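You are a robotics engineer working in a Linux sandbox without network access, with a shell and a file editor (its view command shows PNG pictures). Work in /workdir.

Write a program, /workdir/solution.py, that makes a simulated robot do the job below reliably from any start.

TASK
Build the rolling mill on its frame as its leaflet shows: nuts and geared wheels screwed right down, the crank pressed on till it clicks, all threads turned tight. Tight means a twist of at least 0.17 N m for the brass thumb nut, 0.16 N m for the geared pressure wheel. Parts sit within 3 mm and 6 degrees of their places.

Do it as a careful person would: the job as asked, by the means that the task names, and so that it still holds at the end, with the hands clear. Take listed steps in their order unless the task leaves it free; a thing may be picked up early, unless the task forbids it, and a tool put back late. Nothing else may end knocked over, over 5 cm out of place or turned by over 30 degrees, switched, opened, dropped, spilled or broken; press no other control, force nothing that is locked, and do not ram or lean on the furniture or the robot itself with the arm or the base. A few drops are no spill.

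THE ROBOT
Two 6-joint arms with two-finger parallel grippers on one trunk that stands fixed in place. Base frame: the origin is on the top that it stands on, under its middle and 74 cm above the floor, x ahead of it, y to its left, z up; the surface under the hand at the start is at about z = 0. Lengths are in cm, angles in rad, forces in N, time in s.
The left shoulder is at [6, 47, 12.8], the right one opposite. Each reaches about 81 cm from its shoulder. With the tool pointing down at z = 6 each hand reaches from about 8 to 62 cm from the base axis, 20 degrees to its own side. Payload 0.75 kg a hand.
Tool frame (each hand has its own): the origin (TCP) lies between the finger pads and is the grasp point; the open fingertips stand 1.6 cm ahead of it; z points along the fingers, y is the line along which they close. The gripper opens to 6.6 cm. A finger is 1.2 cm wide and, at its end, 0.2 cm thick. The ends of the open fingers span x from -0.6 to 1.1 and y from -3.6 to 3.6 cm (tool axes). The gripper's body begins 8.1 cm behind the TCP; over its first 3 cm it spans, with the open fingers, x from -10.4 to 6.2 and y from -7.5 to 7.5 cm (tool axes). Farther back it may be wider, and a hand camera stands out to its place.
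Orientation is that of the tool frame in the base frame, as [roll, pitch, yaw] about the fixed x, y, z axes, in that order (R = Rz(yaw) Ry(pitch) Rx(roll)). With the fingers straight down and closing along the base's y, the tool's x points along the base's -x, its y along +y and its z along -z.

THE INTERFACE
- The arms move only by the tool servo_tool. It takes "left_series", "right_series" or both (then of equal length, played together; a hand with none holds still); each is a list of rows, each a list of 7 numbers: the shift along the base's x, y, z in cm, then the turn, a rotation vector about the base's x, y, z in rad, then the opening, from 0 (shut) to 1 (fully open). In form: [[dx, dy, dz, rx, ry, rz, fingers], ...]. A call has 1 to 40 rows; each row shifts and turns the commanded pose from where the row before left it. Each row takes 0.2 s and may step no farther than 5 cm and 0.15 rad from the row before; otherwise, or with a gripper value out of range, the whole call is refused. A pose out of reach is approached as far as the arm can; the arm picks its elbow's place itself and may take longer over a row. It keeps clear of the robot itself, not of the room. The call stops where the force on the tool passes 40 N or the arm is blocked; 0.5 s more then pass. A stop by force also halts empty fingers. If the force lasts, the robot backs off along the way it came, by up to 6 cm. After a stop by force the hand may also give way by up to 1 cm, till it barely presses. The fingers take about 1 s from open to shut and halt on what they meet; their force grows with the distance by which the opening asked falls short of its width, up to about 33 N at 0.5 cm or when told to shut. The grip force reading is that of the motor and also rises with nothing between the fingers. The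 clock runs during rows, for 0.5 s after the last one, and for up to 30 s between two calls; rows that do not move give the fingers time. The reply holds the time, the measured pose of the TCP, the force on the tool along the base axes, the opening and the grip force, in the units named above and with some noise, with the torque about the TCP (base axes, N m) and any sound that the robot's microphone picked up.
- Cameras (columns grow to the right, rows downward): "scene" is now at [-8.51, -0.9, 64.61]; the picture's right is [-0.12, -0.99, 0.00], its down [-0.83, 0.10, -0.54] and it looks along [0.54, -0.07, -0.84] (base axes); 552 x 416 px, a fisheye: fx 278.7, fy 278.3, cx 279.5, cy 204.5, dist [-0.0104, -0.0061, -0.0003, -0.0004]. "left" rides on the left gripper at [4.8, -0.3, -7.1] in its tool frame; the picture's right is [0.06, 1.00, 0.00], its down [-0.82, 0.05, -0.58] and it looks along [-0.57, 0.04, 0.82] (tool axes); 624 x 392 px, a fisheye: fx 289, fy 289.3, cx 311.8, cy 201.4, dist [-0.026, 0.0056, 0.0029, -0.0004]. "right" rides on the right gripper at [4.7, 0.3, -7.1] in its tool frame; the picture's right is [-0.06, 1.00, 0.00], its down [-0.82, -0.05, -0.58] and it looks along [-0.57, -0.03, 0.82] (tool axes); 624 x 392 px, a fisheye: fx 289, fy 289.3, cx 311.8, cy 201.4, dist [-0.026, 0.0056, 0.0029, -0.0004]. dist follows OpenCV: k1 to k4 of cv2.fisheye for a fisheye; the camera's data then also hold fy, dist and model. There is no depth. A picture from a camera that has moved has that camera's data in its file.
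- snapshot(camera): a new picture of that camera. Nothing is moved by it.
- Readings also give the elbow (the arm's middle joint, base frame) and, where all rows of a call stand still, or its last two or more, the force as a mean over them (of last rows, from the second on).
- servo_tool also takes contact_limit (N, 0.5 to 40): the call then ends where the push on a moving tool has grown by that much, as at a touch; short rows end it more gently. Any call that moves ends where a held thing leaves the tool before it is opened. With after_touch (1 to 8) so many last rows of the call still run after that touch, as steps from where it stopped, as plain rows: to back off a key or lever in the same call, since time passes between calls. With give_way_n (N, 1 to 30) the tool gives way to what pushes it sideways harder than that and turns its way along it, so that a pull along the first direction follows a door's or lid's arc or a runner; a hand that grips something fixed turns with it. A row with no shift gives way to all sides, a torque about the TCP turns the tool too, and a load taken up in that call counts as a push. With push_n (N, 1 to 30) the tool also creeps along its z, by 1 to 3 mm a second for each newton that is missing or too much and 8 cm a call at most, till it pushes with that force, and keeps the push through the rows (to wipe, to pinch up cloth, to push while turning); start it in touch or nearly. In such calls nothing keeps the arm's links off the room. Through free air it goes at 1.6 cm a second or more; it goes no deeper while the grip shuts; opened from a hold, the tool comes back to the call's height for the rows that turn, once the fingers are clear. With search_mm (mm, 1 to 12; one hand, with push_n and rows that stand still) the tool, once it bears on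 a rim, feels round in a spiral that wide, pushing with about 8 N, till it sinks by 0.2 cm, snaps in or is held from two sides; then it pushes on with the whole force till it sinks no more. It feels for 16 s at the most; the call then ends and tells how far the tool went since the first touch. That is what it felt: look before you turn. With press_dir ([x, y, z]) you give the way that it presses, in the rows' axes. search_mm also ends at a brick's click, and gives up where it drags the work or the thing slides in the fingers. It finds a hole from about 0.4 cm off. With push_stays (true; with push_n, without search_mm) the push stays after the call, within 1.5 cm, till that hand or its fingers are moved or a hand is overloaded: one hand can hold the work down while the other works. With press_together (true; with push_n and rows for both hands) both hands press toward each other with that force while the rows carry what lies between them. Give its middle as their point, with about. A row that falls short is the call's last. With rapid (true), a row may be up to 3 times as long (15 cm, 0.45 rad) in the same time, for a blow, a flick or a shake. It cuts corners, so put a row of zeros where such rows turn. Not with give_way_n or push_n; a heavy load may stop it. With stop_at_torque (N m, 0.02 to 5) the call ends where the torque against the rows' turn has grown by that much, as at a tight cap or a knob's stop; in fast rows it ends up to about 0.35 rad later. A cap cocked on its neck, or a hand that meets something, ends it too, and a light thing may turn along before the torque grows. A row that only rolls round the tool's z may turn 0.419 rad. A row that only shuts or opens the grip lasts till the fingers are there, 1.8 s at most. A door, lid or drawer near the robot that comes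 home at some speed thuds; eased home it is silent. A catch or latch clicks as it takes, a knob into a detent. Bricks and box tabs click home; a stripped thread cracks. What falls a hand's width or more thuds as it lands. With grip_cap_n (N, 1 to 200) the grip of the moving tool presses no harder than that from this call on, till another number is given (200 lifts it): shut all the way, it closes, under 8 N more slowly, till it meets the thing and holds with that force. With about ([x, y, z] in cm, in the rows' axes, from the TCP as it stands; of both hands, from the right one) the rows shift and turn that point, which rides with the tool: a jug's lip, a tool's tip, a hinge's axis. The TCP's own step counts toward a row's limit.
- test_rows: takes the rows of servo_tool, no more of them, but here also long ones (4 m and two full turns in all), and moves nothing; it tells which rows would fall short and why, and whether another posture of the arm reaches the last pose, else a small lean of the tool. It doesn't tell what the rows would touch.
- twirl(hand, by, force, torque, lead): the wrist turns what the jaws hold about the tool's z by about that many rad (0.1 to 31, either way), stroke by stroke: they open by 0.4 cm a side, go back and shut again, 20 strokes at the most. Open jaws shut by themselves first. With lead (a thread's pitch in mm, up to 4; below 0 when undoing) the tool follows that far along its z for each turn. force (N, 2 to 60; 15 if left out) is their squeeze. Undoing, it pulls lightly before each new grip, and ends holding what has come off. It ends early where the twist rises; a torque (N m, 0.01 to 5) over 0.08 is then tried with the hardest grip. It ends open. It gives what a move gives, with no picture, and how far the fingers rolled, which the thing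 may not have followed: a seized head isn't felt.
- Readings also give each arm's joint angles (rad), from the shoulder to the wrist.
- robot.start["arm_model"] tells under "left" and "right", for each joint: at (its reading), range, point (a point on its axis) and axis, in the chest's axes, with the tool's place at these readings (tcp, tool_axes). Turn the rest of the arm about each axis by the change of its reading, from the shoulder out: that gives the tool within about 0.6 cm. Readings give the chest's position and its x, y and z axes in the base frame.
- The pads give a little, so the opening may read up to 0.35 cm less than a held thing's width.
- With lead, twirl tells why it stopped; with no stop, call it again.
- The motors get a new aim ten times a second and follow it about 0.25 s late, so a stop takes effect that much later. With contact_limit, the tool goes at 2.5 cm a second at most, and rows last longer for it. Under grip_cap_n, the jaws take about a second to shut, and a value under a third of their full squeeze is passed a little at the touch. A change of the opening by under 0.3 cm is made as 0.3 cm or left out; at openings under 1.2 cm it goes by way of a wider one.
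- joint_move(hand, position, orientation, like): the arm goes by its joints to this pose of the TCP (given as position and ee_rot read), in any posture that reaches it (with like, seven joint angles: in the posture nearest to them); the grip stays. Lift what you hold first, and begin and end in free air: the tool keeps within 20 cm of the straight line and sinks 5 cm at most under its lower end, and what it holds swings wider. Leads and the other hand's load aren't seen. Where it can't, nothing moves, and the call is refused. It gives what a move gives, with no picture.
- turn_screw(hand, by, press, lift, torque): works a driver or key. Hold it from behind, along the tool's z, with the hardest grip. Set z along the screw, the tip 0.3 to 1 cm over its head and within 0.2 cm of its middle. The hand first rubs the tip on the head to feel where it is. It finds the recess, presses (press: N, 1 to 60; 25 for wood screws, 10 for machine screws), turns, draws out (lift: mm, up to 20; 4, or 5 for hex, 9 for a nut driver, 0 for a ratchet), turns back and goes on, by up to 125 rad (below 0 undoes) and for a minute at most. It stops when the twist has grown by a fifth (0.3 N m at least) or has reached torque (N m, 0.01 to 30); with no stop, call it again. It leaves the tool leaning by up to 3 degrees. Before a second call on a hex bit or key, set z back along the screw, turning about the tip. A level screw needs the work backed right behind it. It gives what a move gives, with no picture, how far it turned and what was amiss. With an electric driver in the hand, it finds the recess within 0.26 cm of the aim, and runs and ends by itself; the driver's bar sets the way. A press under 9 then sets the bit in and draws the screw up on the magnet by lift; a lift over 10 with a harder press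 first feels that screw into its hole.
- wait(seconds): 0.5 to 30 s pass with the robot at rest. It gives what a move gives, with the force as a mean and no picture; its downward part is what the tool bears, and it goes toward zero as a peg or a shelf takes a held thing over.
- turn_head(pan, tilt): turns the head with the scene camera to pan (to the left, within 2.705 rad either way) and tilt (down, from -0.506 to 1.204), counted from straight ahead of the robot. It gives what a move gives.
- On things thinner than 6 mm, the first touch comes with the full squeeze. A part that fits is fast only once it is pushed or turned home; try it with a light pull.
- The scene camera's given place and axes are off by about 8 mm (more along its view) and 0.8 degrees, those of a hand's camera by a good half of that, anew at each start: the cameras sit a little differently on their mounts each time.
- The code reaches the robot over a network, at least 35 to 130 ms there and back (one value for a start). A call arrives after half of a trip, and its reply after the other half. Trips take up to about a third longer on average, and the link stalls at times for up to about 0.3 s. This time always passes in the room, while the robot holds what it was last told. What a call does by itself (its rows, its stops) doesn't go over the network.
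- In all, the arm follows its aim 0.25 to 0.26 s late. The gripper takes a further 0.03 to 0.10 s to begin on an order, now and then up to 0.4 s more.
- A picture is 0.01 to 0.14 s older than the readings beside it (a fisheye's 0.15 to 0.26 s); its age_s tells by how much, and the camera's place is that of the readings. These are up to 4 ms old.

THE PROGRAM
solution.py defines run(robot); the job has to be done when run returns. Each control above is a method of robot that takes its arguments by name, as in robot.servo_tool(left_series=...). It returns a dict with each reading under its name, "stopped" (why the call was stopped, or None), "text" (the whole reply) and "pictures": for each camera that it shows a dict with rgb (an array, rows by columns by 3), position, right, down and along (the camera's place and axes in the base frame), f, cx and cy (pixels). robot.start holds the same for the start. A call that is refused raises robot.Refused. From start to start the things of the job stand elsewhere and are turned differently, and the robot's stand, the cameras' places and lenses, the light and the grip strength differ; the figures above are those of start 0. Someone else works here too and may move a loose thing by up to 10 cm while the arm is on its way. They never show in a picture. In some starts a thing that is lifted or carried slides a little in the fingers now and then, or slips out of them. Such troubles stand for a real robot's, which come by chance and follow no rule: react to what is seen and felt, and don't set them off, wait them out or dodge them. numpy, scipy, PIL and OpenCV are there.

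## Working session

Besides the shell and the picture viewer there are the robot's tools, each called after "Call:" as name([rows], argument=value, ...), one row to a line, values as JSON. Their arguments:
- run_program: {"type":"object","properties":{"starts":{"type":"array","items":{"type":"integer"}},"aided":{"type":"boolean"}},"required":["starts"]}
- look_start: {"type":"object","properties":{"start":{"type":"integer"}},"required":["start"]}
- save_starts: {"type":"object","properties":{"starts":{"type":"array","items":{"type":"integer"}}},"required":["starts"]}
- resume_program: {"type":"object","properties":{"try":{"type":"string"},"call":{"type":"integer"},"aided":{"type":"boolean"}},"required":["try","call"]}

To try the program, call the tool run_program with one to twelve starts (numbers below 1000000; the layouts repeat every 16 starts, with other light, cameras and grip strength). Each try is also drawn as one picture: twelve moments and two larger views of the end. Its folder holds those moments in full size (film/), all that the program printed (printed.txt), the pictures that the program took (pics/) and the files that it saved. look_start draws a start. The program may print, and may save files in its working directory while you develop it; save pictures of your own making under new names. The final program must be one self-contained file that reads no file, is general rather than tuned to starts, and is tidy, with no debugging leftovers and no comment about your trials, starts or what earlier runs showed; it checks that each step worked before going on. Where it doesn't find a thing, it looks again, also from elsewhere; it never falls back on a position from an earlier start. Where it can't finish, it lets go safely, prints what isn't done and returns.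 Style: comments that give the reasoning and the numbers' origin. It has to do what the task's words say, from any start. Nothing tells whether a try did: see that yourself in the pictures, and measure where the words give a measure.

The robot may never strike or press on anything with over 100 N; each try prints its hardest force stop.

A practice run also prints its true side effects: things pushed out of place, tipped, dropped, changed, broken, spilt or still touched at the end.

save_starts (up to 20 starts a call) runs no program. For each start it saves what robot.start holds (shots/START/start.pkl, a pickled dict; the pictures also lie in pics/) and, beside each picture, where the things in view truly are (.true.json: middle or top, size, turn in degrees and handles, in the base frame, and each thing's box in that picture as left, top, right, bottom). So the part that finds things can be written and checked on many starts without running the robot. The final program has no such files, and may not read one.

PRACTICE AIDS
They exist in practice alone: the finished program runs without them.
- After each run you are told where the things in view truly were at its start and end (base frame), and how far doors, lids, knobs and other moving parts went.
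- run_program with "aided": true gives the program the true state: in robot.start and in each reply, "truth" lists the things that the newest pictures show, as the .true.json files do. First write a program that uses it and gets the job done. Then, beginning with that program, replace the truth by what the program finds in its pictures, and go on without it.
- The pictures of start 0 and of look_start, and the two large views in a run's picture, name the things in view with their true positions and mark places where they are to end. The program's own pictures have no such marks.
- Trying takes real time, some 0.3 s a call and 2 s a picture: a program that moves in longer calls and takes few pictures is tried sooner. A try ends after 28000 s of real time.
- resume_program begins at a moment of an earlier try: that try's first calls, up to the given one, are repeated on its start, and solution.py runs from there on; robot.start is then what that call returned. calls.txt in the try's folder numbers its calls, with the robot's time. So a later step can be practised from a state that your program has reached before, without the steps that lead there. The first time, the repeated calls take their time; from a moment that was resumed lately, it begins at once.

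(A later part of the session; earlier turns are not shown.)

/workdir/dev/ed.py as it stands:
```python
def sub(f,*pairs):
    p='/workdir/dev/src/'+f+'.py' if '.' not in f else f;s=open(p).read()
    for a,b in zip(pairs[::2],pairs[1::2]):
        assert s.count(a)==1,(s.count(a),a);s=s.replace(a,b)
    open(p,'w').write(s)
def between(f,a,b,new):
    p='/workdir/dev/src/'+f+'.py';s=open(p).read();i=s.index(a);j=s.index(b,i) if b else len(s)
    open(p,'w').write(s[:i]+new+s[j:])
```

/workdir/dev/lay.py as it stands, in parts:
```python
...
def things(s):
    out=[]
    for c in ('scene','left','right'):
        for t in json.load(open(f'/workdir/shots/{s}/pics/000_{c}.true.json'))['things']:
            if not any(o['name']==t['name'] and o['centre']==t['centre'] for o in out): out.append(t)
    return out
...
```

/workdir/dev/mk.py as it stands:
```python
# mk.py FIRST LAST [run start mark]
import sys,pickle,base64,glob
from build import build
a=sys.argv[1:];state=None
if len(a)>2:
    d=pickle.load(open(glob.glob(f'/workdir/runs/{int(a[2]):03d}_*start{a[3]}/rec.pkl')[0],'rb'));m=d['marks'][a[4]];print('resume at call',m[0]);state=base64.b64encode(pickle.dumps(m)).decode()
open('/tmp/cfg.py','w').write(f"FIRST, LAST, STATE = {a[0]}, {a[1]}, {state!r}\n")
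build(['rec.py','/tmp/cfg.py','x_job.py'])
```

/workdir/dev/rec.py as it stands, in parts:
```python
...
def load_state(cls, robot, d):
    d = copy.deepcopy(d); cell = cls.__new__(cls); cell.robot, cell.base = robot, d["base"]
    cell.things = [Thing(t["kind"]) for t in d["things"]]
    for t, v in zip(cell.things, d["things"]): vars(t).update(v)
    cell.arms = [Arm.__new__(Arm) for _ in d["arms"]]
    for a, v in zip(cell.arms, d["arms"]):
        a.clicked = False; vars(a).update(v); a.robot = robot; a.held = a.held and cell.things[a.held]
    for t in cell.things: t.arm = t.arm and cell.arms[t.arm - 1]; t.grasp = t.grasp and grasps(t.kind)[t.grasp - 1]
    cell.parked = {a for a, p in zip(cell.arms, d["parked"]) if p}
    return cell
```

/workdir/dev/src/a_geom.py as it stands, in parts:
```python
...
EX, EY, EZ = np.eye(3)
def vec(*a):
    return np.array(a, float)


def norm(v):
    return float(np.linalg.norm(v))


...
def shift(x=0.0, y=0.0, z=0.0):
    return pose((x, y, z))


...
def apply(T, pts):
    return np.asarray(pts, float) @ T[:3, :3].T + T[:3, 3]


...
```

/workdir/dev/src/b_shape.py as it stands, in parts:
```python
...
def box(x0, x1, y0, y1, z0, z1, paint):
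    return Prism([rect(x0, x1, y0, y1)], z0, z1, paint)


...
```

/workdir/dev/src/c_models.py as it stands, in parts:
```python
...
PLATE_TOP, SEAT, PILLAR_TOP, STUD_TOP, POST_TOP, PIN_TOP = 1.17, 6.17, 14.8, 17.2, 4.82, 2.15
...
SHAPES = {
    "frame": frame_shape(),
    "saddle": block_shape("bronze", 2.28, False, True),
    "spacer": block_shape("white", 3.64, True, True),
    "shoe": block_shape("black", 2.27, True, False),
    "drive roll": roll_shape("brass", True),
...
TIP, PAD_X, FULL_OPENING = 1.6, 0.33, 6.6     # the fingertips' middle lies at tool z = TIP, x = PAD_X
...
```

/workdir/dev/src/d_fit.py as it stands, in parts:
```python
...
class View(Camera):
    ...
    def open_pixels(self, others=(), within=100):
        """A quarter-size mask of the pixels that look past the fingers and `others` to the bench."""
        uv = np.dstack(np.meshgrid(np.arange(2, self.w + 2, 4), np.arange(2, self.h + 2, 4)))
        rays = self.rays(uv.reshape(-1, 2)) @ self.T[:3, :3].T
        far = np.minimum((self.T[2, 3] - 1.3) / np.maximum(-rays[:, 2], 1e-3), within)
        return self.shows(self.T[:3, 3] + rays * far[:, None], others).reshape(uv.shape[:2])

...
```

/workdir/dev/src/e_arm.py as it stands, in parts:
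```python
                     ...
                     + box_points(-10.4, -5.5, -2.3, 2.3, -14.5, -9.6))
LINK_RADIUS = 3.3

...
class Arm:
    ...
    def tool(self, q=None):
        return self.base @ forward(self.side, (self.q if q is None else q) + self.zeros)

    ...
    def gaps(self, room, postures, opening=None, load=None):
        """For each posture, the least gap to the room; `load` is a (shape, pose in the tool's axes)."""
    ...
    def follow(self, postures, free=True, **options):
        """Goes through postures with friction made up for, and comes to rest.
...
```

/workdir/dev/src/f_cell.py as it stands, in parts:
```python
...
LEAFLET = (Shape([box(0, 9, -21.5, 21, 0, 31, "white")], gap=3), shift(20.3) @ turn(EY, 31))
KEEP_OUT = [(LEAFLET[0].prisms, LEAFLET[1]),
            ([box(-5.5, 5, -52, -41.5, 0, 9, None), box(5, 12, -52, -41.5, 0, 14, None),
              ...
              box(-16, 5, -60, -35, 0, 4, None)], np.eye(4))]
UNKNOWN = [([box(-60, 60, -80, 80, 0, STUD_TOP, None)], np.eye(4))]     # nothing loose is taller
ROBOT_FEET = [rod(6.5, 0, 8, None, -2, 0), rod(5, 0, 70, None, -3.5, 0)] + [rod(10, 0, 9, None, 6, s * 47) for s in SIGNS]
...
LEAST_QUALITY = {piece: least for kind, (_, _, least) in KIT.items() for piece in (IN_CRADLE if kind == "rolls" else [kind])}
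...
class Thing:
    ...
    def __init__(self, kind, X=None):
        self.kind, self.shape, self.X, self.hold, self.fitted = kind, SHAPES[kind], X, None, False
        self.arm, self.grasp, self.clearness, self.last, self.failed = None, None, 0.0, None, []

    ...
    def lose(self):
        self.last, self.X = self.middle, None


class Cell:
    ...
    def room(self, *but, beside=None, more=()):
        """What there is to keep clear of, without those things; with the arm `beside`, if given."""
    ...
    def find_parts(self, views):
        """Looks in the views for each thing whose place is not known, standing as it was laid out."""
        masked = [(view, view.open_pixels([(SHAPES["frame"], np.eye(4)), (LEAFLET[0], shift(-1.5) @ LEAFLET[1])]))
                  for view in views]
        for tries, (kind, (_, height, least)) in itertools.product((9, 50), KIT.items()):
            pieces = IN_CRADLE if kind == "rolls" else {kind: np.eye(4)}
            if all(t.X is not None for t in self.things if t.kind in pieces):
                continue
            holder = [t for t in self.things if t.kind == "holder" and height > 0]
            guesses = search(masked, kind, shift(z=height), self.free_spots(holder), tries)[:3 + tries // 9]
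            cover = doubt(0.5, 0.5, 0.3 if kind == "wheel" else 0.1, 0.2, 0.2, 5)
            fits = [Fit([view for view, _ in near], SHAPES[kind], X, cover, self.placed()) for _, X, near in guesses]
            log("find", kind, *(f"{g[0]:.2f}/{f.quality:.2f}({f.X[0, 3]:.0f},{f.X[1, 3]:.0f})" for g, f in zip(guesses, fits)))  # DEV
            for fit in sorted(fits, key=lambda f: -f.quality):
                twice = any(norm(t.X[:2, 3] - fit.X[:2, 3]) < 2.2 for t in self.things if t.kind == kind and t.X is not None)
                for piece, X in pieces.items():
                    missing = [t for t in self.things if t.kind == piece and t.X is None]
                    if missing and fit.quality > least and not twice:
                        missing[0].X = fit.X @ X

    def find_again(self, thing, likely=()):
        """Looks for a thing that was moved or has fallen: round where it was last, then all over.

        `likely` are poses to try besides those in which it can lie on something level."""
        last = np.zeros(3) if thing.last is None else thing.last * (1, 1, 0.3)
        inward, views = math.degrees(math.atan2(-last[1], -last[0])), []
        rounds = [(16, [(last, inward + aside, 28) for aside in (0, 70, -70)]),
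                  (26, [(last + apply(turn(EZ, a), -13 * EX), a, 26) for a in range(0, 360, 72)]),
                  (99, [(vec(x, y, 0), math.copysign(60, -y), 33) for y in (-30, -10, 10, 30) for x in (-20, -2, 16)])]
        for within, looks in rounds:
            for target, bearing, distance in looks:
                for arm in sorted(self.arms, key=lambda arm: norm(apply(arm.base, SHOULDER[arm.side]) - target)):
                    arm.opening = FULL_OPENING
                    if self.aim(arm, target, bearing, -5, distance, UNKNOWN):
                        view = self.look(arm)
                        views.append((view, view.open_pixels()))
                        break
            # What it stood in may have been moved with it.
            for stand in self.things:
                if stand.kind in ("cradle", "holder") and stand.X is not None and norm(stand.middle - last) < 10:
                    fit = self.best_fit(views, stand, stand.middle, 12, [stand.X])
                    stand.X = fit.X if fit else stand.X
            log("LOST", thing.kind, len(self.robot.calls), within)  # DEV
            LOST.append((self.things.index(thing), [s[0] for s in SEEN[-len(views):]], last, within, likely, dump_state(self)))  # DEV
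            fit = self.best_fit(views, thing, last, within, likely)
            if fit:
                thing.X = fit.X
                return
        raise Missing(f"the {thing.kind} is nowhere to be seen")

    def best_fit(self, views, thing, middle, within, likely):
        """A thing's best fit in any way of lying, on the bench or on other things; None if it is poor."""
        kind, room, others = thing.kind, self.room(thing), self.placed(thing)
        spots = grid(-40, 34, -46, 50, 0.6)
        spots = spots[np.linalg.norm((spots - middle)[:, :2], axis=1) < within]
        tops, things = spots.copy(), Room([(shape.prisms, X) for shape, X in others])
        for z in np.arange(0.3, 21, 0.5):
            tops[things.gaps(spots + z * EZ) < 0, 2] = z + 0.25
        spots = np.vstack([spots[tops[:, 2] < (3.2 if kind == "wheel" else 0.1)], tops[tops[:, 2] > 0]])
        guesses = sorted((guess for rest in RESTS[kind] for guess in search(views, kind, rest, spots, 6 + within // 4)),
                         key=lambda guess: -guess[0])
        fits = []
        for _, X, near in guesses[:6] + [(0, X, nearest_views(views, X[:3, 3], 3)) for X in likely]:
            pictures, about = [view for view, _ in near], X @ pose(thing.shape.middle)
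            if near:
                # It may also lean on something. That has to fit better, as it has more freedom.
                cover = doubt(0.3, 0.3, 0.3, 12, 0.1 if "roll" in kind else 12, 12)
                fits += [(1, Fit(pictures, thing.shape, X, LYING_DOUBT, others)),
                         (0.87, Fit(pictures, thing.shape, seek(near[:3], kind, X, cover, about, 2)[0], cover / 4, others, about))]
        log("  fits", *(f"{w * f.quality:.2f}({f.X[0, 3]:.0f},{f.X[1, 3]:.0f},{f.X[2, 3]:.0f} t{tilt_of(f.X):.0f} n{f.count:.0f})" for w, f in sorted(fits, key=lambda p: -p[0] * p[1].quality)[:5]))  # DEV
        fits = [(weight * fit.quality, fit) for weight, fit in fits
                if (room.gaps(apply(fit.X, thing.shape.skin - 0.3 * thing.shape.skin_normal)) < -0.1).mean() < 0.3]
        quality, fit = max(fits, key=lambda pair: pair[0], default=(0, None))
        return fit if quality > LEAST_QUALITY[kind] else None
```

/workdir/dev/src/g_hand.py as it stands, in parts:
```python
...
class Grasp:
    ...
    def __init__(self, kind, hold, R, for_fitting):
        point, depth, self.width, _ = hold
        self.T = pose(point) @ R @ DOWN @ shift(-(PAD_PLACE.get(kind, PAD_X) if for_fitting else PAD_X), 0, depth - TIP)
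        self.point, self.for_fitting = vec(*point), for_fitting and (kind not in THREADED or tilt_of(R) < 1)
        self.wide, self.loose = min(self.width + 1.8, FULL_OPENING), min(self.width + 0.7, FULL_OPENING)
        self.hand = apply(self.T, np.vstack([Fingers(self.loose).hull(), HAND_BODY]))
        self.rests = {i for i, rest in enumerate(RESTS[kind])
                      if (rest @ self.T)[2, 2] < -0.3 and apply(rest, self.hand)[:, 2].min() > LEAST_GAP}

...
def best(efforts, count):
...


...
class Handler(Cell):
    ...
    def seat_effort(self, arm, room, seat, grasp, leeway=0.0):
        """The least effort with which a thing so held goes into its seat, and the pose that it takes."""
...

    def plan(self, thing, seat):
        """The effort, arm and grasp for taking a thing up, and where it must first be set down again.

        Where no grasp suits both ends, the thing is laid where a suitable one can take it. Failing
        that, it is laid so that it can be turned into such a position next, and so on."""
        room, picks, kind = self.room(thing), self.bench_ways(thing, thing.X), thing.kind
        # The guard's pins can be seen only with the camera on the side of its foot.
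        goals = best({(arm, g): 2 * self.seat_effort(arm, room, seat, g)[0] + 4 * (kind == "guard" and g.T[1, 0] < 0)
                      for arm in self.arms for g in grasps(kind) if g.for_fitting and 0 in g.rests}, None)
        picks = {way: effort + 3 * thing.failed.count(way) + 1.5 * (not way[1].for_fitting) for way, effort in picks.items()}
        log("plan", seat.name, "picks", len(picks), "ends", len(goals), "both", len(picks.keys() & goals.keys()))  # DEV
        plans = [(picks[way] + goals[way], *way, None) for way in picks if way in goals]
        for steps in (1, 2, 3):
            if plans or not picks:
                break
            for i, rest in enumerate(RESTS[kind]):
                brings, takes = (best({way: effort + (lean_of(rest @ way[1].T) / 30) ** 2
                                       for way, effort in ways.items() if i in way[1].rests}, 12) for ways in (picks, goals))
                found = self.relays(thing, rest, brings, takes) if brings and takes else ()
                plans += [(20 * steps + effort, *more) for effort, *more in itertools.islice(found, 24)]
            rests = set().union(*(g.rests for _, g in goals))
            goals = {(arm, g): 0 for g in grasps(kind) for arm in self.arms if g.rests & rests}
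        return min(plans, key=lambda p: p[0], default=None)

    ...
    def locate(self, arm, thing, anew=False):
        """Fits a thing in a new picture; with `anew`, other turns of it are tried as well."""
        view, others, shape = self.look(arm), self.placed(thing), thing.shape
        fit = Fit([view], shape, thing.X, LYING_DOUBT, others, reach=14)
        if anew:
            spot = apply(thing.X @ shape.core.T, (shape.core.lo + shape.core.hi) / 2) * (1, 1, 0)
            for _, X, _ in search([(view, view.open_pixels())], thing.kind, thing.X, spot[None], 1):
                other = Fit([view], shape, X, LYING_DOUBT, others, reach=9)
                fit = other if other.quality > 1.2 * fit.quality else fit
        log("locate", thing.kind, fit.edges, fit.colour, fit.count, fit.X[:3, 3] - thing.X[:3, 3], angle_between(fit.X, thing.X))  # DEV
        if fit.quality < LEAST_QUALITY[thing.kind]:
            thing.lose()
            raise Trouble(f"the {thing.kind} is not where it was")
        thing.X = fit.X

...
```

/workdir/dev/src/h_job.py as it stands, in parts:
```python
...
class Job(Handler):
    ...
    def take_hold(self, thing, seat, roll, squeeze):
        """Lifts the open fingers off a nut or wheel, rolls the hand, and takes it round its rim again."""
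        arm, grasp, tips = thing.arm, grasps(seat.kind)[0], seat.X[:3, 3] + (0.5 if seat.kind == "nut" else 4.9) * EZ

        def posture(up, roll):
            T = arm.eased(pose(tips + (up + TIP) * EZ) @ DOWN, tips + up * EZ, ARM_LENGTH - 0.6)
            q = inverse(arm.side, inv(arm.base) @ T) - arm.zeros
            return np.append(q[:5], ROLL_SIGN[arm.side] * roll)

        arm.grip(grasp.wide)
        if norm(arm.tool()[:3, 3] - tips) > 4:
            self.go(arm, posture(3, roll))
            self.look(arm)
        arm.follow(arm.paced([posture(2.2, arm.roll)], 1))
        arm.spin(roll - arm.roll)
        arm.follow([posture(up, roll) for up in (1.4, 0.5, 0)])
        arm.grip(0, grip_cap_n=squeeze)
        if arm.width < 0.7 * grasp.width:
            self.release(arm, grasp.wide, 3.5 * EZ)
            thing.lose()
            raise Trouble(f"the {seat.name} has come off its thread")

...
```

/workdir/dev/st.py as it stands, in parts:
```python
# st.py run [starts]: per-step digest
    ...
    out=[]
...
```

```bash
cd /workdir/dev && python - <<'E'
from ed import *
sub('f_cell','box(-60, 60, -80, 80, 0, STUD_TOP, None)','box(-99, 99, -99, 99, -99, STUD_TOP, None)',
'''        masked = [(view, view.open_pixels([(SHAPES["frame"], np.eye(4)), (LEAFLET[0], shift(-1.5) @ LEAFLET[1])]))
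                  for view in views]
''','''        masked = [(view, view.open_pixels([(SHAPES["frame"], np.eye(4)), PRINT])) for view in views]
''','''KEEP_OUT = [(LEAFLET''','''PRINT = (LEAFLET[0], shift(-1.5) @ LEAFLET[1])      # left out of searches, for it pictures the parts
KEEP_OUT = [(LEAFLET''','''views.append((view, view.open_pixels()))
                        break''','''views.append((view, view.open_pixels([PRINT])))
                        break''',
'''self.clearness, self.last, self.failed = None, None, 0.0, None, []''','''self.clearness, self.missed_at, self.failed = None, None, 0.0, [], []''',
'''        self.last, self.X = self.middle, None''','''        self.missed_at.append(self.middle)
        self.X = None''',
'''last = np.zeros(3) if thing.last is None else thing.last * (1, 1, 0.3)''','''last = thing.missed_at[-1] * (1, 1, 0.3) if thing.missed_at else np.zeros(3)''',
'''        fits = [(weight * fit.quality, fit) for weight, fit in fits
                if (room.gaps(apply(fit.X, thing.shape.skin - 0.3 * thing.shape.skin_normal)) < -0.1).mean() < 0.3]
        quality, fit = max(fits, key=lambda pair: pair[0], default=(0, None))
        return fit if quality > LEAST_QUALITY[kind] else None''','''
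        def worth(weight, fit):
            """Less where little of it shows or a close look has missed it; nothing inside other things."""
            buried = room.gaps(apply(fit.X, thing.shape.skin - 0.3 * thing.shape.skin_normal)) < -0.1
            misses = sum(norm(apply(fit.X, thing.shape.middle) - place) < 2 for place in thing.missed_at)
            return weight * fit.quality * min(fit.count / 130, 1) * 0.85 ** misses * (buried.mean() < 0.3)

        quality, fit = max(((worth(*pair), pair[1]) for pair in fits), key=lambda pair: pair[0], default=(0, None))
        return fit if quality > LEAST_QUALITY[kind] else None''')
sub('g_hand','''        if fit.quality < LEAST_QUALITY[thing.kind]:
            thing.lose()''','''        if fit.quality < LEAST_QUALITY[thing.kind] and fit.edges < 0.35:     # glare can hide its colour
            thing.lose()''','''        # The guard's pins can be seen only with the camera on the side of its foot.
        goals = best({(arm, g): 2 * self.seat_effort(arm, room, seat, g)[0] + 4 * (kind == "guard" and g.T[1, 0] < 0)
''','''        goals = best({(arm, g): 2 * self.seat_effort(arm, room, seat, g)[0] + 4 * g.blind
''','''        self.rests = {i for''','''        # The guard's pins show only from the side of its foot, the tee's lower end only from under its bar.
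        x, y, z = apply(self.T, HAND_CAMERA)
        self.blind = {"guard": self.T[1, 0] < 0, "tee": z > 1.7 * abs(x)}.get(kind, False)
        self.rests = {i for''')
sub('g_hand','x, y, z = apply(self.T, HAND_CAMERA)','x, _, z = apply(self.T, HAND_CAMERA)')
sub('e_arm','LINK_RADIUS = 3.3','LINK_RADIUS, HAND_CAMERA = 3.3, vec(4.75, 0, -7.1)')
sub('h_job','''        arm.follow([posture(up, roll) for up in (1.4, 0.5, 0)])
''','''        arm.follow([posture(up, roll) for up in (1.4, 0.5, 0)])
        for _ in range(3):      # a stretched arm may stop up to a centimetre short
            if norm(apply(arm.tool(), TIP * EZ).clip((-9, -9, tips[2])) - tips) > 0.3:
                arm.follow([posture(0, roll)])
''')
sub('rec.py','for t, v in zip(cell.things, d["things"]): vars(t).update(v)','''for t, v in zip(cell.things, d["things"]):
        vars(t).update(v)
        if v.get("last") is not None: t.missed_at = [t.last]; del t.last''')
E
python mk.py 0 17; cat t24.py
```

```text
2229 lines
from dv import *
import a_geom;a_geom.ECHO=False
for st in map(int,sys.argv[1:]):
    d=rec(9,st) if st else rec(12,0);c=load_state(Job,None,d["state"] if st else d["marks"]["gear side saddle"][1]);out=[];t0=time.time()
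    for seat in SEATS:
        plans=[(c.plan(t,seat),t) for t in c.things if t.kind==seat.kind and not t.fitted and t.X is not None]
        plans=[(*p,t) for p,t in plans if p]
        if not plans: out.append(f"{seat.kind}:NONE[{LOG[-1][-24:]}]");t=[t for t in c.things if t.kind==seat.kind and not t.fitted][0]
        else:
            e,arm,g,relay,t=min(plans,key=lambda p:p[0]);out.append(f"{seat.kind}:{arm.side[0]}{lean_of(t.X@g.T):.0f}{'R' if relay is not None else ''}({e:.0f})")
        t.X,t.fitted=seat.X,True
    print(st,round(time.time()-t0),' '.join(out))
```

Call:
run_program(starts=[2,5,6,7,8,9,10,11,12,13,14,15], aided=true)

```text
start 2: the program ran to its end; ended at 1539 s after 802 calls; force stops 0; side effects: none; picture: runs/027_start2/film.png
truly, at the start (base frame, cm): bronze bearing saddle middle [40.8, 26.1, 1.2], turned 174.0 degrees; bronze bearing saddle middle [50.5, 31.6, 1.2], turned -136.0 degrees; long drive roll middle [22.6, 24.0, 2.8], turned 1.0 degrees; white bearing spacer middle [44.8, 5.7, 1.8], turned 29.0 degrees; white bearing spacer middle [36.3, -9.8, 1.8], turned 85.0 degrees; short top roll middle [29.2, 25.1, 2.8], turned 1.0 degrees; black bearing shoe middle [7.9, 22.0, 1.2], turned 117.0 degrees; black bearing shoe middle [50.7, 41.0, 1.2], turned 60.0 degrees; mill bridge middle [28.8, -19.0, 2.4], turned -82.0 degrees; pinion tee handle middle [46.0, -21.1, 6.5], turned 79.0 degrees; gear guard middle [42.9, 18.4, 6.7], turned 22.0 degrees; feed guide middle [8.1, -7.3, 4.8], turned -55.0 degrees; brass thumb nut middle [14.1, 1.1, 0.7], turned -31.0 degrees; geared pressure wheel middle [47.3, -14.2, 3.5], turned 79.0 degrees; brass thumb nut middle [16.4, -10.1, 0.7], turned 62.0 degrees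; geared pressure wheel middle [47.5, -29.7, 3.0], turned 115.0 degrees
truly, at the end (base frame, cm): long drive roll middle [32.1, 3.0, 8.5], turned 0.0 degrees; white bearing spacer middle [32.0, -1.1, 10.3], turned -90.0 degrees; short top roll middle [32.0, 3.8, 12.1], turned 0.0 degrees; black bearing shoe middle [32.0, -1.1, 13.3], turned -90.0 degrees; black bearing shoe middle [32.0, 7.2, 13.3], turned 90.0 degrees; mill bridge middle [32.0, 3.0, 17.4], turned -90.0 degrees; pinion tee handle middle [32.0, 3.0, 19.9], turned 90.0 degrees; gear guard middle [32.0, 10.8, 7.9], turned -90.0 degrees; feed guide middle [27.4, 3.0, 6.0], turned -90.0 degrees; brass thumb nut middle [29.3, 7.1, 16.9], turned -23.0 degrees; geared pressure wheel middle [32.0, -1.1, 17.5], turned 61.0 degrees; brass thumb nut middle [34.7, -1.1, 16.9], turned 44.0 degrees; geared pressure wheel middle [32.1, 7.1, 17.5], turned -143.0 degrees; mill crank middle [32.1, -5.3, 5.7], turned 0.0 degrees; small acrylic sign middle [28.7, -43.5, 3.5], turned -90.0 degrees; stepped plywood cheek middle [39.0, -40.5, 10.9], turned -90.0 degrees
crank side saddle: the saddle is not where it was
The mill is built.
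sim 1538.9 real 2627 cpu 139 calls 803 pics 144 at 14:20:57

start 5: the simulator could not run this start; take another

start 6: the program ran to its end; ended at 1714 s after 864 calls; force stops 0; side effects: none; picture: runs/027_start6/film.png
truly, at the start (base frame, cm): bronze bearing saddle middle [37.7, 21.0, 1.2], turned 32.0 degrees; bronze bearing saddle middle [30.8, 38.9, 1.2], turned -122.0 degrees; long drive roll middle [18.8, 21.9, 2.8], turned 15.0 degrees; white bearing spacer middle [4.9, 13.3, 1.8], turned -177.0 degrees; white bearing spacer middle [47.8, 37.5, 1.8], turned 44.0 degrees; short top roll middle [25.0, 24.5, 2.8], turned 15.0 degrees; black bearing shoe middle [48.3, 28.3, 1.2], turned 75.0 degrees; black bearing shoe middle [41.7, 9.2, 1.2], turned 26.0 degrees; mill bridge middle [26.3, -16.7, 2.4], turned -18.0 degrees; pinion tee handle middle [46.1, -20.3, 6.5], turned 95.0 degrees; gear guard middle [-0.2, -17.3, 6.7], turned 148.0 degrees; feed guide middle [37.7, -13.6, 4.8], turned -89.0 degrees; brass thumb nut middle [17.4, -0.3, 0.7], turned 109.0 degrees; geared pressure wheel middle [46.3, -2.2, 3.0], turned 2.0 degrees; brass thumb nut middle [13.3, -23.3, 0.7], turned -91.0 degrees; geared pressure wheel middle [48.0, -30.7, 3.0], turned 60.0 degrees
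truly, at the end (base frame, cm): long drive roll middle [32.0, 2.9, 8.5], turned 0.0 degrees; white bearing spacer middle [32.0, -1.1, 10.3], turned -90.0 degrees; short top roll middle [32.0, 3.8, 12.1], turned 0.0 degrees; black bearing shoe middle [32.0, -1.1, 13.3], turned -90.0 degrees; mill bridge middle [31.9, 2.9, 17.4], turned 90.0 degrees; pinion tee handle middle [31.9, 2.9, 19.9], turned 90.0 degrees; gear guard middle [32.1, 10.7, 7.9], turned -90.0 degrees; feed guide middle [27.4, 3.1, 6.0], turned -90.0 degrees; brass thumb nut middle [29.3, 7.1, 16.9], turned 146.0 degrees; geared pressure wheel middle [31.9, -1.2, 17.5], turned -2.0 degrees; brass thumb nut middle [34.7, -1.1, 16.9], turned -119.0 degrees; geared pressure wheel middle [31.9, 7.0, 17.5], turned 154.0 degrees; mill crank middle [32.0, -5.3, 5.7], turned -180.0 degrees; small acrylic sign middle [28.7, -43.5, 3.5], turned -90.0 degrees; stepped plywood cheek middle [39.0, -40.5, 10.9], turned -90.0 degrees; blue painted spool middle [20.0, -39.3, 2.2], turned 90.0 degrees
gear guard: the guard has shifted too far in the fingers
gear guard: the guard is not where it was
gear guard: the guard is not where it was
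gear guard: the guard is not where it was
gear guard: the guard is not where it was
The mill is built.
sim 1714.0 real 2864 cpu 174 calls 865 pics 170 at 14:24:52

start 7: the program ran to its end; ended at 1653 s after 858 calls; force stops 0; side effects: none; picture: runs/027_start7/film.png
truly, at the start (base frame, cm): bronze bearing saddle middle [46.3, 3.3, 1.2], turned 164.0 degrees; bronze bearing saddle middle [46.0, 16.6, 1.2], turned 0.0 degrees; long drive roll middle [26.8, 16.7, 2.8], turned -28.0 degrees; white bearing spacer middle [44.7, -6.5, 1.8], turned 36.0 degrees; white bearing spacer middle [31.5, 29.0, 1.8], turned 74.0 degrees; short top roll middle [33.0, 14.4, 2.8], turned -28.0 degrees; black bearing shoe middle [40.6, 23.7, 1.2], turned -6.0 degrees; black bearing shoe middle [38.0, 34.2, 1.2], turned 156.0 degrees; mill bridge middle [27.7, -25.8, 2.4], turned -105.0 degrees; pinion tee handle middle [46.0, -24.5, 6.5], turned 89.0 degrees; gear guard middle [38.5, -22.7, 6.7], turned -90.0 degrees; feed guide middle [38.8, -16.0, 4.8], turned 97.0 degrees; brass thumb nut middle [11.5, -19.0, 0.7], turned -53.0 degrees; geared pressure wheel middle [46.1, -17.5, 3.5], turned 89.0 degrees; brass thumb nut middle [3.0, -14.4, 0.7], turned -151.0 degrees; geared pressure wheel middle [53.6, -43.3, 3.0], turned -19.0 degrees
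truly, at the end (base frame, cm): bronze bearing saddle middle [32.0, -11.1, 7.4], turned 91.0 degrees; bronze bearing saddle middle [32.0, -2.8, 7.4], turned -90.0 degrees; long drive roll middle [32.0, -7.1, 8.5], turned 0.0 degrees; white bearing spacer middle [32.0, -2.8, 10.3], turned 90.0 degrees; white bearing spacer middle [32.0, -11.1, 10.3], turned -90.0 degrees; short top roll middle [32.0, -6.2, 12.1], turned 0.0 degrees; black bearing shoe middle [32.0, -2.8, 13.3], turned -90.0 degrees; black bearing shoe middle [32.0, -11.1, 13.3], turned 90.0 degrees; mill bridge middle [31.9, -7.1, 17.4], turned -90.0 degrees; pinion tee handle middle [32.0, -7.1, 19.9], turned 90.0 degrees; gear guard middle [32.0, 0.8, 7.9], turned -90.0 degrees; feed guide middle [27.3, -7.0, 6.0], turned -90.0 degrees; brass thumb nut middle [29.3, -2.9, 16.9], turned -122.0 degrees; geared pressure wheel middle [31.9, -11.2, 17.5], turned 77.0 degrees; geared pressure wheel middle [32.0, -3.0, 17.5], turned -2.0 degrees; mill crank middle [32.0, -15.3, 5.7], turned 0.0 degrees
gear side spacer: the spacer is not where it was
gear side nut: the nut has shifted too far in the fingers
The mill is built.
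sim 1653.2 real 2734 cpu 134 calls 859 pics 158 at 14:23:07

start 8: the program ran to its end; ended at 1623 s after 849 calls; force stops 0; side effects: none; picture: runs/027_start8/film.png
truly, at the start (base frame, cm): bronze bearing saddle middle [33.3, 28.8, 1.2], turned 0.0 degrees; bronze bearing saddle middle [57.5, 25.8, 1.2], turned -24.0 degrees; long drive roll middle [14.6, 14.4, 2.8], turned -39.0 degrees; white bearing spacer middle [43.8, 26.4, 1.8], turned -153.0 degrees; white bearing spacer middle [39.5, 17.5, 1.8], turned 27.0 degrees; short top roll middle [20.3, 11.0, 2.8], turned -39.0 degrees; black bearing shoe middle [43.0, 10.7, 1.2], turned 24.0 degrees; black bearing shoe middle [47.1, -1.9, 1.2], turned 171.0 degrees; mill bridge middle [30.2, -28.2, 2.4], turned -74.0 degrees; pinion tee handle middle [46.5, -27.5, 6.5], turned 90.0 degrees; gear guard middle [18.5, -10.1, 6.7], turned 19.0 degrees; feed guide middle [41.4, -42.7, 4.8], turned -24.0 degrees; brass thumb nut middle [15.4, -16.9, 0.7], turned 74.0 degrees; geared pressure wheel middle [46.3, -11.9, 3.0], turned -75.0 degrees; brass thumb nut middle [7.1, -15.7, 0.7], turned 54.0 degrees; geared pressure wheel middle [55.7, -37.1, 3.0], turned 130.0 degrees
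truly, at the end (base frame, cm): bronze bearing saddle middle [32.0, -2.8, 7.4], turned -90.0 degrees; bronze bearing saddle middle [32.0, -11.1, 7.4], turned 90.0 degrees; long drive roll middle [32.0, -7.0, 8.5], turned 0.0 degrees; white bearing spacer middle [32.0, -11.1, 10.3], turned -89.0 degrees; short top roll middle [32.0, -6.2, 12.1], turned 0.0 degrees; black bearing shoe middle [32.0, -11.1, 13.3], turned -90.0 degrees; mill bridge middle [31.9, -7.1, 17.4], turned -90.0 degrees; pinion tee handle middle [32.0, -7.0, 19.9], turned 90.0 degrees; gear guard middle [31.9, 0.8, 7.9], turned -90.0 degrees; feed guide middle [27.4, -7.0, 6.0], turned -90.0 degrees; brass thumb nut middle [29.3, -2.9, 16.9], turned 56.0 degrees; geared pressure wheel middle [31.9, -11.2, 17.5], turned -52.0 degrees; brass thumb nut middle [34.7, -11.1, 16.9], turned 6.0 degrees; geared pressure wheel middle [31.9, -3.0, 17.5], turned -173.0 degrees; mill crank middle [32.1, -15.3, 5.7], turned 0.0 degrees; white painted spool middle [20.0, -43.5, 2.2], turned 90.0 degrees
The mill is built.
sim 1623.2 real 2663 cpu 133 calls 850 pics 152 at 14:21:59

start 9: the program ran to its end; ended at 1558 s after 833 calls; force stops 0; side effects: none; picture: runs/027_start9/film.png
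truly, at the start (base frame, cm): bronze bearing saddle middle [54.1, 35.0, 1.2], turned -71.0 degrees; bronze bearing saddle middle [11.0, 12.7, 1.2], turned 26.0 degrees; long drive roll middle [16.1, 25.9, 2.8], turned 32.0 degrees; white bearing spacer middle [47.7, 25.6, 1.8], turned 152.0 degrees; white bearing spacer middle [46.2, -0.3, 1.8], turned -84.0 degrees; short top roll middle [21.1, 30.3, 2.8], turned 32.0 degrees; black bearing shoe middle [44.4, 13.2, 1.2], turned 11.0 degrees; black bearing shoe middle [43.9, 6.1, 1.2], turned 107.0 degrees; mill bridge middle [27.5, -14.1, 2.4], turned 174.0 degrees; pinion tee handle middle [46.8, -14.7, 6.5], turned 83.0 degrees; gear guard middle [20.0, 5.6, 6.7], turned 43.0 degrees; feed guide middle [22.6, -25.2, 4.8], turned -30.0 degrees; brass thumb nut middle [20.9, -0.9, 0.7], turned 155.0 degrees; geared pressure wheel middle [47.6, -7.8, 3.5], turned 83.0 degrees; brass thumb nut middle [5.5, -8.6, 0.7], turned -60.0 degrees; geared pressure wheel middle [46.9, -31.4, 3.0], turned -37.0 degrees
truly, at the end (base frame, cm): long drive roll middle [32.0, 3.0, 8.5], turned 0.0 degrees; white bearing spacer middle [32.0, 7.2, 10.3], turned 90.0 degrees; white bearing spacer middle [32.0, -1.0, 10.3], turned -90.0 degrees; short top roll middle [32.0, 3.9, 12.1], turned 0.0 degrees; black bearing shoe middle [32.0, 7.2, 13.3], turned 89.0 degrees; black bearing shoe middle [32.0, -1.1, 13.3], turned 91.0 degrees; mill bridge middle [31.9, 2.9, 17.4], turned -90.0 degrees; pinion tee handle middle [31.9, 3.0, 19.9], turned 90.0 degrees; gear guard middle [31.9, 10.8, 7.9], turned -90.0 degrees; feed guide middle [27.3, 3.0, 6.0], turned -90.0 degrees; brass thumb nut middle [29.3, 7.1, 16.9], turned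 -107.0 degrees; geared pressure wheel middle [31.9, -1.2, 17.5], turned 60.0 degrees; brass thumb nut middle [34.7, -1.1, 16.9], turned -111.0 degrees; geared pressure wheel middle [31.9, 7.0, 17.5], turned -4.0 degrees; mill crank middle [32.0, -5.3, 5.7], turned 178.0 degrees; small acrylic sign middle [28.7, -43.5, 3.5], turned -90.0 degrees
gear side spacer: the gear side spacer is not seen in its place
The mill is built.
sim 1557.8 real 2618 cpu 142 calls 834 pics 147 at 14:21:36

start 10: the program ran to its end; ended at 1522 s after 806 calls; force stops 0; side effects: none; picture: runs/027_start10/film.png
truly, at the start (base frame, cm): bronze bearing saddle middle [12.2, 16.5, 1.2], turned 1.0 degrees; bronze bearing saddle middle [4.2, 32.2, 1.2], turned -115.0 degrees; long drive roll middle [31.4, 33.7, 2.8], turned 8.0 degrees; white bearing spacer middle [17.6, 21.5, 1.8], turned 15.0 degrees; white bearing spacer middle [23.1, 34.4, 1.8], turned -147.0 degrees; short top roll middle [37.8, 35.6, 2.8], turned 8.0 degrees; black bearing shoe middle [46.1, 22.2, 1.2], turned 62.0 degrees; black bearing shoe middle [45.1, 39.9, 1.2], turned 143.0 degrees; mill bridge middle [30.7, -6.2, 2.4], turned -96.0 degrees; pinion tee handle middle [45.8, -6.3, 6.5], turned 93.0 degrees; gear guard middle [45.9, 9.8, 6.7], turned 159.0 degrees; feed guide middle [11.9, -9.0, 4.8], turned 63.0 degrees; brass thumb nut middle [17.7, 4.9, 0.7], turned 106.0 degrees; geared pressure wheel middle [45.4, 0.7, 3.5], turned 93.0 degrees; brass thumb nut middle [8.0, 2.6, 0.7], turned 43.0 degrees; geared pressure wheel middle [45.4, -21.5, 3.0], turned -110.0 degrees
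truly, at the end (base frame, cm): long drive roll middle [32.0, 12.9, 8.5], turned 0.0 degrees; white bearing spacer middle [32.0, 17.2, 10.3], turned 90.0 degrees; white bearing spacer middle [32.0, 8.8, 10.3], turned -90.0 degrees; short top roll middle [32.0, 13.9, 12.1], turned 0.0 degrees; black bearing shoe middle [32.0, 17.2, 13.3], turned 90.0 degrees; black bearing shoe middle [32.0, 8.9, 13.3], turned 90.0 degrees; mill bridge middle [32.0, 13.1, 17.4], turned -90.0 degrees; pinion tee handle middle [31.9, 13.1, 19.9], turned 89.0 degrees; gear guard middle [32.0, 20.8, 7.9], turned -90.0 degrees; feed guide middle [27.3, 13.0, 6.0], turned -90.0 degrees; brass thumb nut middle [29.3, 17.1, 16.9], turned 75.0 degrees; geared pressure wheel middle [32.0, 9.0, 17.5], turned 123.0 degrees; geared pressure wheel middle [32.0, 17.2, 17.5], turned -73.0 degrees; mill crank middle [31.9, 4.7, 5.7], turned 180.0 degrees; small acrylic sign middle [28.7, -33.5, 3.5], turned -90.0 degrees; stepped plywood cheek middle [39.0, -36.5, 10.9], turned -90.0 degrees
crank side nut: the nut slipped out of the fingers
crank side nut: the nut has shifted too far in the fingers
The mill is built.
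sim 1522.3 real 2565 cpu 144 calls 807 pics 149 at 14:20:47

start 11: the program ran to its end; ended at 1712 s after 874 calls; force stops 1, the hardest at 45 N; side effects: none; picture: runs/027_start11/film.png
truly, at the start (base frame, cm): bronze bearing saddle middle [10.8, 21.9, 1.2], turned -142.0 degrees; bronze bearing saddle middle [46.0, 6.6, 1.2], turned -170.0 degrees; long drive roll middle [24.4, 24.8, 2.8], turned 4.0 degrees; white bearing spacer middle [34.3, 42.0, 1.8], turned -86.0 degrees; white bearing spacer middle [51.2, 32.9, 1.8], turned -14.0 degrees; short top roll middle [31.0, 26.2, 2.8], turned 4.0 degrees; black bearing shoe middle [42.6, 29.1, 1.2], turned -73.0 degrees; black bearing shoe middle [10.3, 28.6, 1.2], turned -62.0 degrees; mill bridge middle [12.1, 6.5, 2.4], turned 80.0 degrees; pinion tee handle middle [44.7, -18.5, 6.5], turned 100.0 degrees; gear guard middle [45.8, 15.4, 6.7], turned 116.0 degrees; feed guide middle [9.3, -5.8, 4.8], turned 43.0 degrees; brass thumb nut middle [18.0, -11.2, 0.7], turned 113.0 degrees; geared pressure wheel middle [43.5, -11.6, 3.5], turned 100.0 degrees; brass thumb nut middle [26.7, -18.8, 0.7], turned 70.0 degrees; geared pressure wheel middle [45.0, -28.7, 3.0], turned -131.0 degrees
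truly, at the end (base frame, cm): long drive roll middle [32.0, 2.9, 8.5], turned 0.0 degrees; white bearing spacer middle [32.0, -1.1, 10.3], turned 90.0 degrees; short top roll middle [32.0, 3.7, 12.1], turned 0.0 degrees; black bearing shoe middle [32.0, 7.1, 13.3], turned -90.0 degrees; black bearing shoe middle [32.0, -1.1, 13.3], turned 91.0 degrees; mill bridge middle [32.0, 3.0, 17.4], turned 90.0 degrees; pinion tee handle middle [32.0, 3.0, 19.9], turned 90.0 degrees; gear guard middle [32.0, 10.7, 7.9], turned -90.0 degrees; feed guide middle [27.4, 3.0, 6.0], turned -90.0 degrees; brass thumb nut middle [29.3, 7.1, 16.9], turned 121.0 degrees; geared pressure wheel middle [32.0, 7.1, 17.5], turned 107.0 degrees; brass thumb nut middle [34.7, -1.1, 16.9], turned 51.0 degrees; geared pressure wheel middle [32.0, -1.1, 17.5], turned 131.0 degrees; mill crank middle [32.0, -5.3, 5.7], turned 180.0 degrees; small acrylic sign middle [28.7, -43.5, 3.5], turned -90.0 degrees; stepped plywood cheek middle [39.0, -40.5, 10.9], turned -90.0 degrees
gear side saddle: the saddle is not where it was
crank side saddle: the saddle slipped out of the fingers
crank side saddle: the fingers shut to 0.0 cm on the saddle, which is 2.31 cm wide
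gear side wheel: the wheel slipped out of the fingers
The mill is built.
sim 1711.5 real 2816 cpu 169 calls 875 pics 150 at 14:24:08

start 12: the simulator could not run this start; take another

start 13: the program ran to its end; ended at 1007 s after 521 calls; force stops 0; side effects: none; picture: runs/027_start13/film.png
truly, at the start (base frame, cm): bronze bearing saddle middle [5.5, 10.4, 1.2], turned 56.0 degrees; bronze bearing saddle middle [47.9, 2.7, 1.2], turned 90.0 degrees; long drive roll middle [27.4, 29.1, 2.8], turned 27.0 degrees; white bearing spacer middle [48.2, 25.6, 1.8], turned 178.0 degrees; white bearing spacer middle [12.2, 12.5, 1.8], turned 165.0 degrees; short top roll middle [32.8, 33.0, 2.8], turned 27.0 degrees; black bearing shoe middle [43.8, 16.2, 1.2], turned -93.0 degrees; black bearing shoe middle [20.1, 6.9, 1.2], turned 130.0 degrees; mill bridge middle [30.6, -18.4, 2.4], turned -88.0 degrees; pinion tee handle middle [47.3, -18.6, 6.5], turned 93.0 degrees; gear guard middle [8.3, -12.4, 6.7], turned 130.0 degrees; feed guide middle [17.9, -11.2, 4.8], turned 81.0 degrees; brass thumb nut middle [18.8, -2.0, 0.7], turned 145.0 degrees; geared pressure wheel middle [39.7, -11.4, 3.0], turned -20.0 degrees; brass thumb nut middle [19.3, -22.5, 0.7], turned 122.0 degrees; geared pressure wheel middle [51.4, -28.3, 3.0], turned -30.0 degrees
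truly, at the end (base frame, cm): bronze bearing saddle middle [32.0, -1.1, 7.4], turned 90.0 degrees; long drive roll middle [32.0, 2.8, 8.5], turned 0.0 degrees; white bearing spacer middle [32.0, -1.1, 10.3], turned -90.0 degrees; white bearing spacer middle [32.0, 7.2, 10.3], turned -90.0 degrees; short top roll middle [32.0, 3.8, 12.1], turned 0.0 degrees; black bearing shoe middle [32.0, -1.0, 13.3], turned -90.0 degrees; black bearing shoe middle [32.0, 7.1, 13.3], turned -90.0 degrees; mill bridge middle [31.9, 2.9, 17.4], turned -90.0 degrees; pinion tee handle middle [47.3, -18.6, 6.5], turned 93.0 degrees; gear guard middle [32.0, 10.8, 7.9], turned -90.0 degrees; feed guide middle [27.3, 3.0, 6.0], turned -90.0 degrees; brass thumb nut middle [29.3, 7.1, 16.9], turned -180.0 degrees; geared pressure wheel middle [39.7, -11.4, 3.0], turned -20.0 degrees; brass thumb nut middle [37.1, -8.7, 0.7], turned -168.0 degrees; geared pressure wheel middle [51.4, -28.3, 3.0], turned -30.0 degrees; mill crank middle [39.7, -26.2, 2.9], turned -85.0 degrees
crank side nut: the nut is not where it was
crank side nut: the crank side nut has come off its thread
FAILED Missing('no hand can get at the nut')
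sim 1006.4 real 1954 cpu 111 calls 522 pics 113 at 14:10:35

start 14: the program ran to its end; ended at 1468 s after 779 calls; force stops 0; side effects: none; picture: runs/027_start14/film.png
truly, at the start (base frame, cm): bronze bearing saddle middle [47.5, 26.6, 1.2], turned -69.0 degrees; bronze bearing saddle middle [56.7, 51.8, 1.2], turned -78.0 degrees; long drive roll middle [23.6, 50.3, 2.8], turned -8.0 degrees; white bearing spacer middle [40.2, 50.8, 1.8], turned -24.0 degrees; white bearing spacer middle [41.1, 31.8, 1.8], turned 166.0 degrees; short top roll middle [30.2, 50.3, 2.8], turned -8.0 degrees; black bearing shoe middle [43.2, 43.0, 1.2], turned -152.0 degrees; black bearing shoe middle [3.4, 32.6, 1.2], turned -115.0 degrees; mill bridge middle [4.7, 20.0, 2.4], turned -66.0 degrees; pinion tee handle middle [46.7, -0.3, 6.5], turned 91.0 degrees; gear guard middle [37.7, 4.8, 6.7], turned -161.0 degrees; feed guide middle [25.2, -4.8, 4.8], turned 152.0 degrees; brass thumb nut middle [16.3, 19.5, 0.7], turned 22.0 degrees; geared pressure wheel middle [44.6, 15.3, 3.0], turned 132.0 degrees; brass thumb nut middle [19.1, 7.9, 0.7], turned 53.0 degrees; geared pressure wheel middle [50.4, -8.5, 3.0], turned -78.0 degrees
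truly, at the end (base frame, cm): bronze bearing saddle middle [32.0, 18.8, 7.4], turned -90.0 degrees; long drive roll middle [32.0, 22.9, 8.5], turned 0.0 degrees; white bearing spacer middle [32.0, 18.8, 10.3], turned -90.0 degrees; short top roll middle [32.0, 23.9, 12.1], turned 0.0 degrees; black bearing shoe middle [32.0, 18.9, 13.3], turned 90.0 degrees; mill bridge middle [32.0, 23.0, 17.4], turned -90.0 degrees; pinion tee handle middle [32.0, 23.0, 19.9], turned 90.0 degrees; gear guard middle [32.0, 30.8, 7.9], turned -90.0 degrees; feed guide middle [27.4, 23.0, 6.0], turned -90.0 degrees; brass thumb nut middle [34.7, 18.9, 16.9], turned 30.0 degrees; geared pressure wheel middle [32.0, 27.1, 17.5], turned 110.0 degrees; brass thumb nut middle [29.3, 27.1, 16.9], turned 62.0 degrees; geared pressure wheel middle [32.0, 18.9, 17.5], turned 25.0 degrees; mill crank middle [31.9, 14.7, 5.7], turned 180.0 degrees; purple painted spool middle [20.0, -36.7, 2.2], turned 90.0 degrees; red painted spool middle [20.0, -42.5, 2.2], turned 90.0 degrees
crank side wheel: the wheel slipped out of the fingers
crank: the crank slipped out of the fingers
The mill is built.
sim 1467.8 real 2529 cpu 131 calls 780 pics 141 at 14:19:20

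start 15: the simulator could not run this start; take another
```

```bash
cd /workdir/dev && python st.py 27
```

```text
2 |surv |sadd s5/49 |sadd |* L s2/47 |roll e2 s18/28 |spac s16/58 |spac e3 s7/48 |roll s7/30 |shoe s3/37 |shoe e2 s6/47 |guar s3/66 |guid s13/57 |brid s10/50 |nut e2 s2/59 |nut e2 s3/56 |whee R s7/47 |whee s4/49 |hand e2 s10/40 |cran R e3 s11/27 snap
6 |surv |sadd s6/36 |sadd e4 s10/41 |roll s10/28 |spac e2 s11/45 |spac e2 s7/50 |roll e2 s10/26 |shoe s9/35 |shoe s7/53 |guar |* |* L R R |* L R R |* L R R |* L R s12/63 |guid s10/60 |brid s9/45 |nut s5/47 |nut s4/57 |whee R e3 s9/46 |whee R s10/50 |hand s8/38 |cran s50/33 snap
7 |surv |sadd s2/33 |sadd s184/5 s11/46 |roll R e2 s30/27 |spac |* L e2 s12/48 |spac R s19/51 |roll e2 e2 s12/25 |shoe e2 s3/38 |shoe e6 s8/43 |guar s4/67 |guid s4/64 |brid s11/35 |nut |* e3 s5/38 |nut s3/60 |whee s9/46 |whee e2 s10/46 |hand e2 s5/46 |cran s26/28 snap
8 |surv |sadd e2 s1/42 |sadd R e2 s8/51 |roll R e2 e3 s15/26 |spac s3/54 |spac R e3 s6/59 |roll s19/27 |shoe s3/45 |shoe R s5/45 |guar s10/62 |guid R s12/61 |brid s11/41 |nut s8/37 |nut s2/52 |whee e2 s12/49 |whee e2 s10/48 |hand e2 s1/51 |cran s35/32 snap
9 |surv |sadd s7/38 |sadd s3/45 |roll s34/29 s20/23 |spac s154/51 s145/58 s146/51 |* s14/54 |spac s5/59 |roll s11/32 |shoe s1/43 |shoe e3 s5/53 |guar s6/68 |guid s11/60 |brid e2 s11/46 |nut s2/51 |nut s4/49 |whee R e3 s9/48 |whee e3 s9/48 |hand s8/46 |cran R s9/28 snap
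10 |surv |sadd s8/46 |sadd s427/5 s4/35 |roll s8/27 |spac s12/54 |spac s16/51 |roll s7/26 |shoe s5/34 |shoe s6/40 |guar s4/63 |guid e2 s7/62 |brid s9/40 |nut s2/55 |nut |* L |* e2 s6/45 |whee R s4/47 |whee R e2 s7/44 |hand s6/39 |cran R s16/28 snap
11 |surv |sadd |* L s6/39 |sadd |* L |* s3/35 |roll s16/31 |spac s21/48 |spac s10/46 |roll s9/25 |shoe s5/30 |shoe s3/36 |guar s5/60 |guid s16/59 |brid s6/45 |nut s4/53 |nut e2 s2/56 |whee R |* L R s5/49 |whee R R s5/50 |hand s5/46 |cran s49/30 snap
13 |surv |sadd s7/46 |sadd s8/43 |roll e2 s17/29 |spac s14/56 |spac s9/57 |roll s6/30 |shoe s3/37 |shoe s7/48 |guar s10/45 |guid s10/58 |brid e2 s12/47 |nut s3/51 |nut |* L R R thud |* L
14 |surv |sadd s6/40 |sadd s5/41 |roll s9/28 |spac s18/54 |spac s17/54 |roll s14/29 |shoe s2/33 |shoe s7/45 |guar s4/64 |guid s15/58 |brid s6/51 |nut s4/46 |nut e2 s5/48 |whee s3/49 |whee R |* L s8/48 |hand s4/38 |cran |* L R s17/34 snap
```

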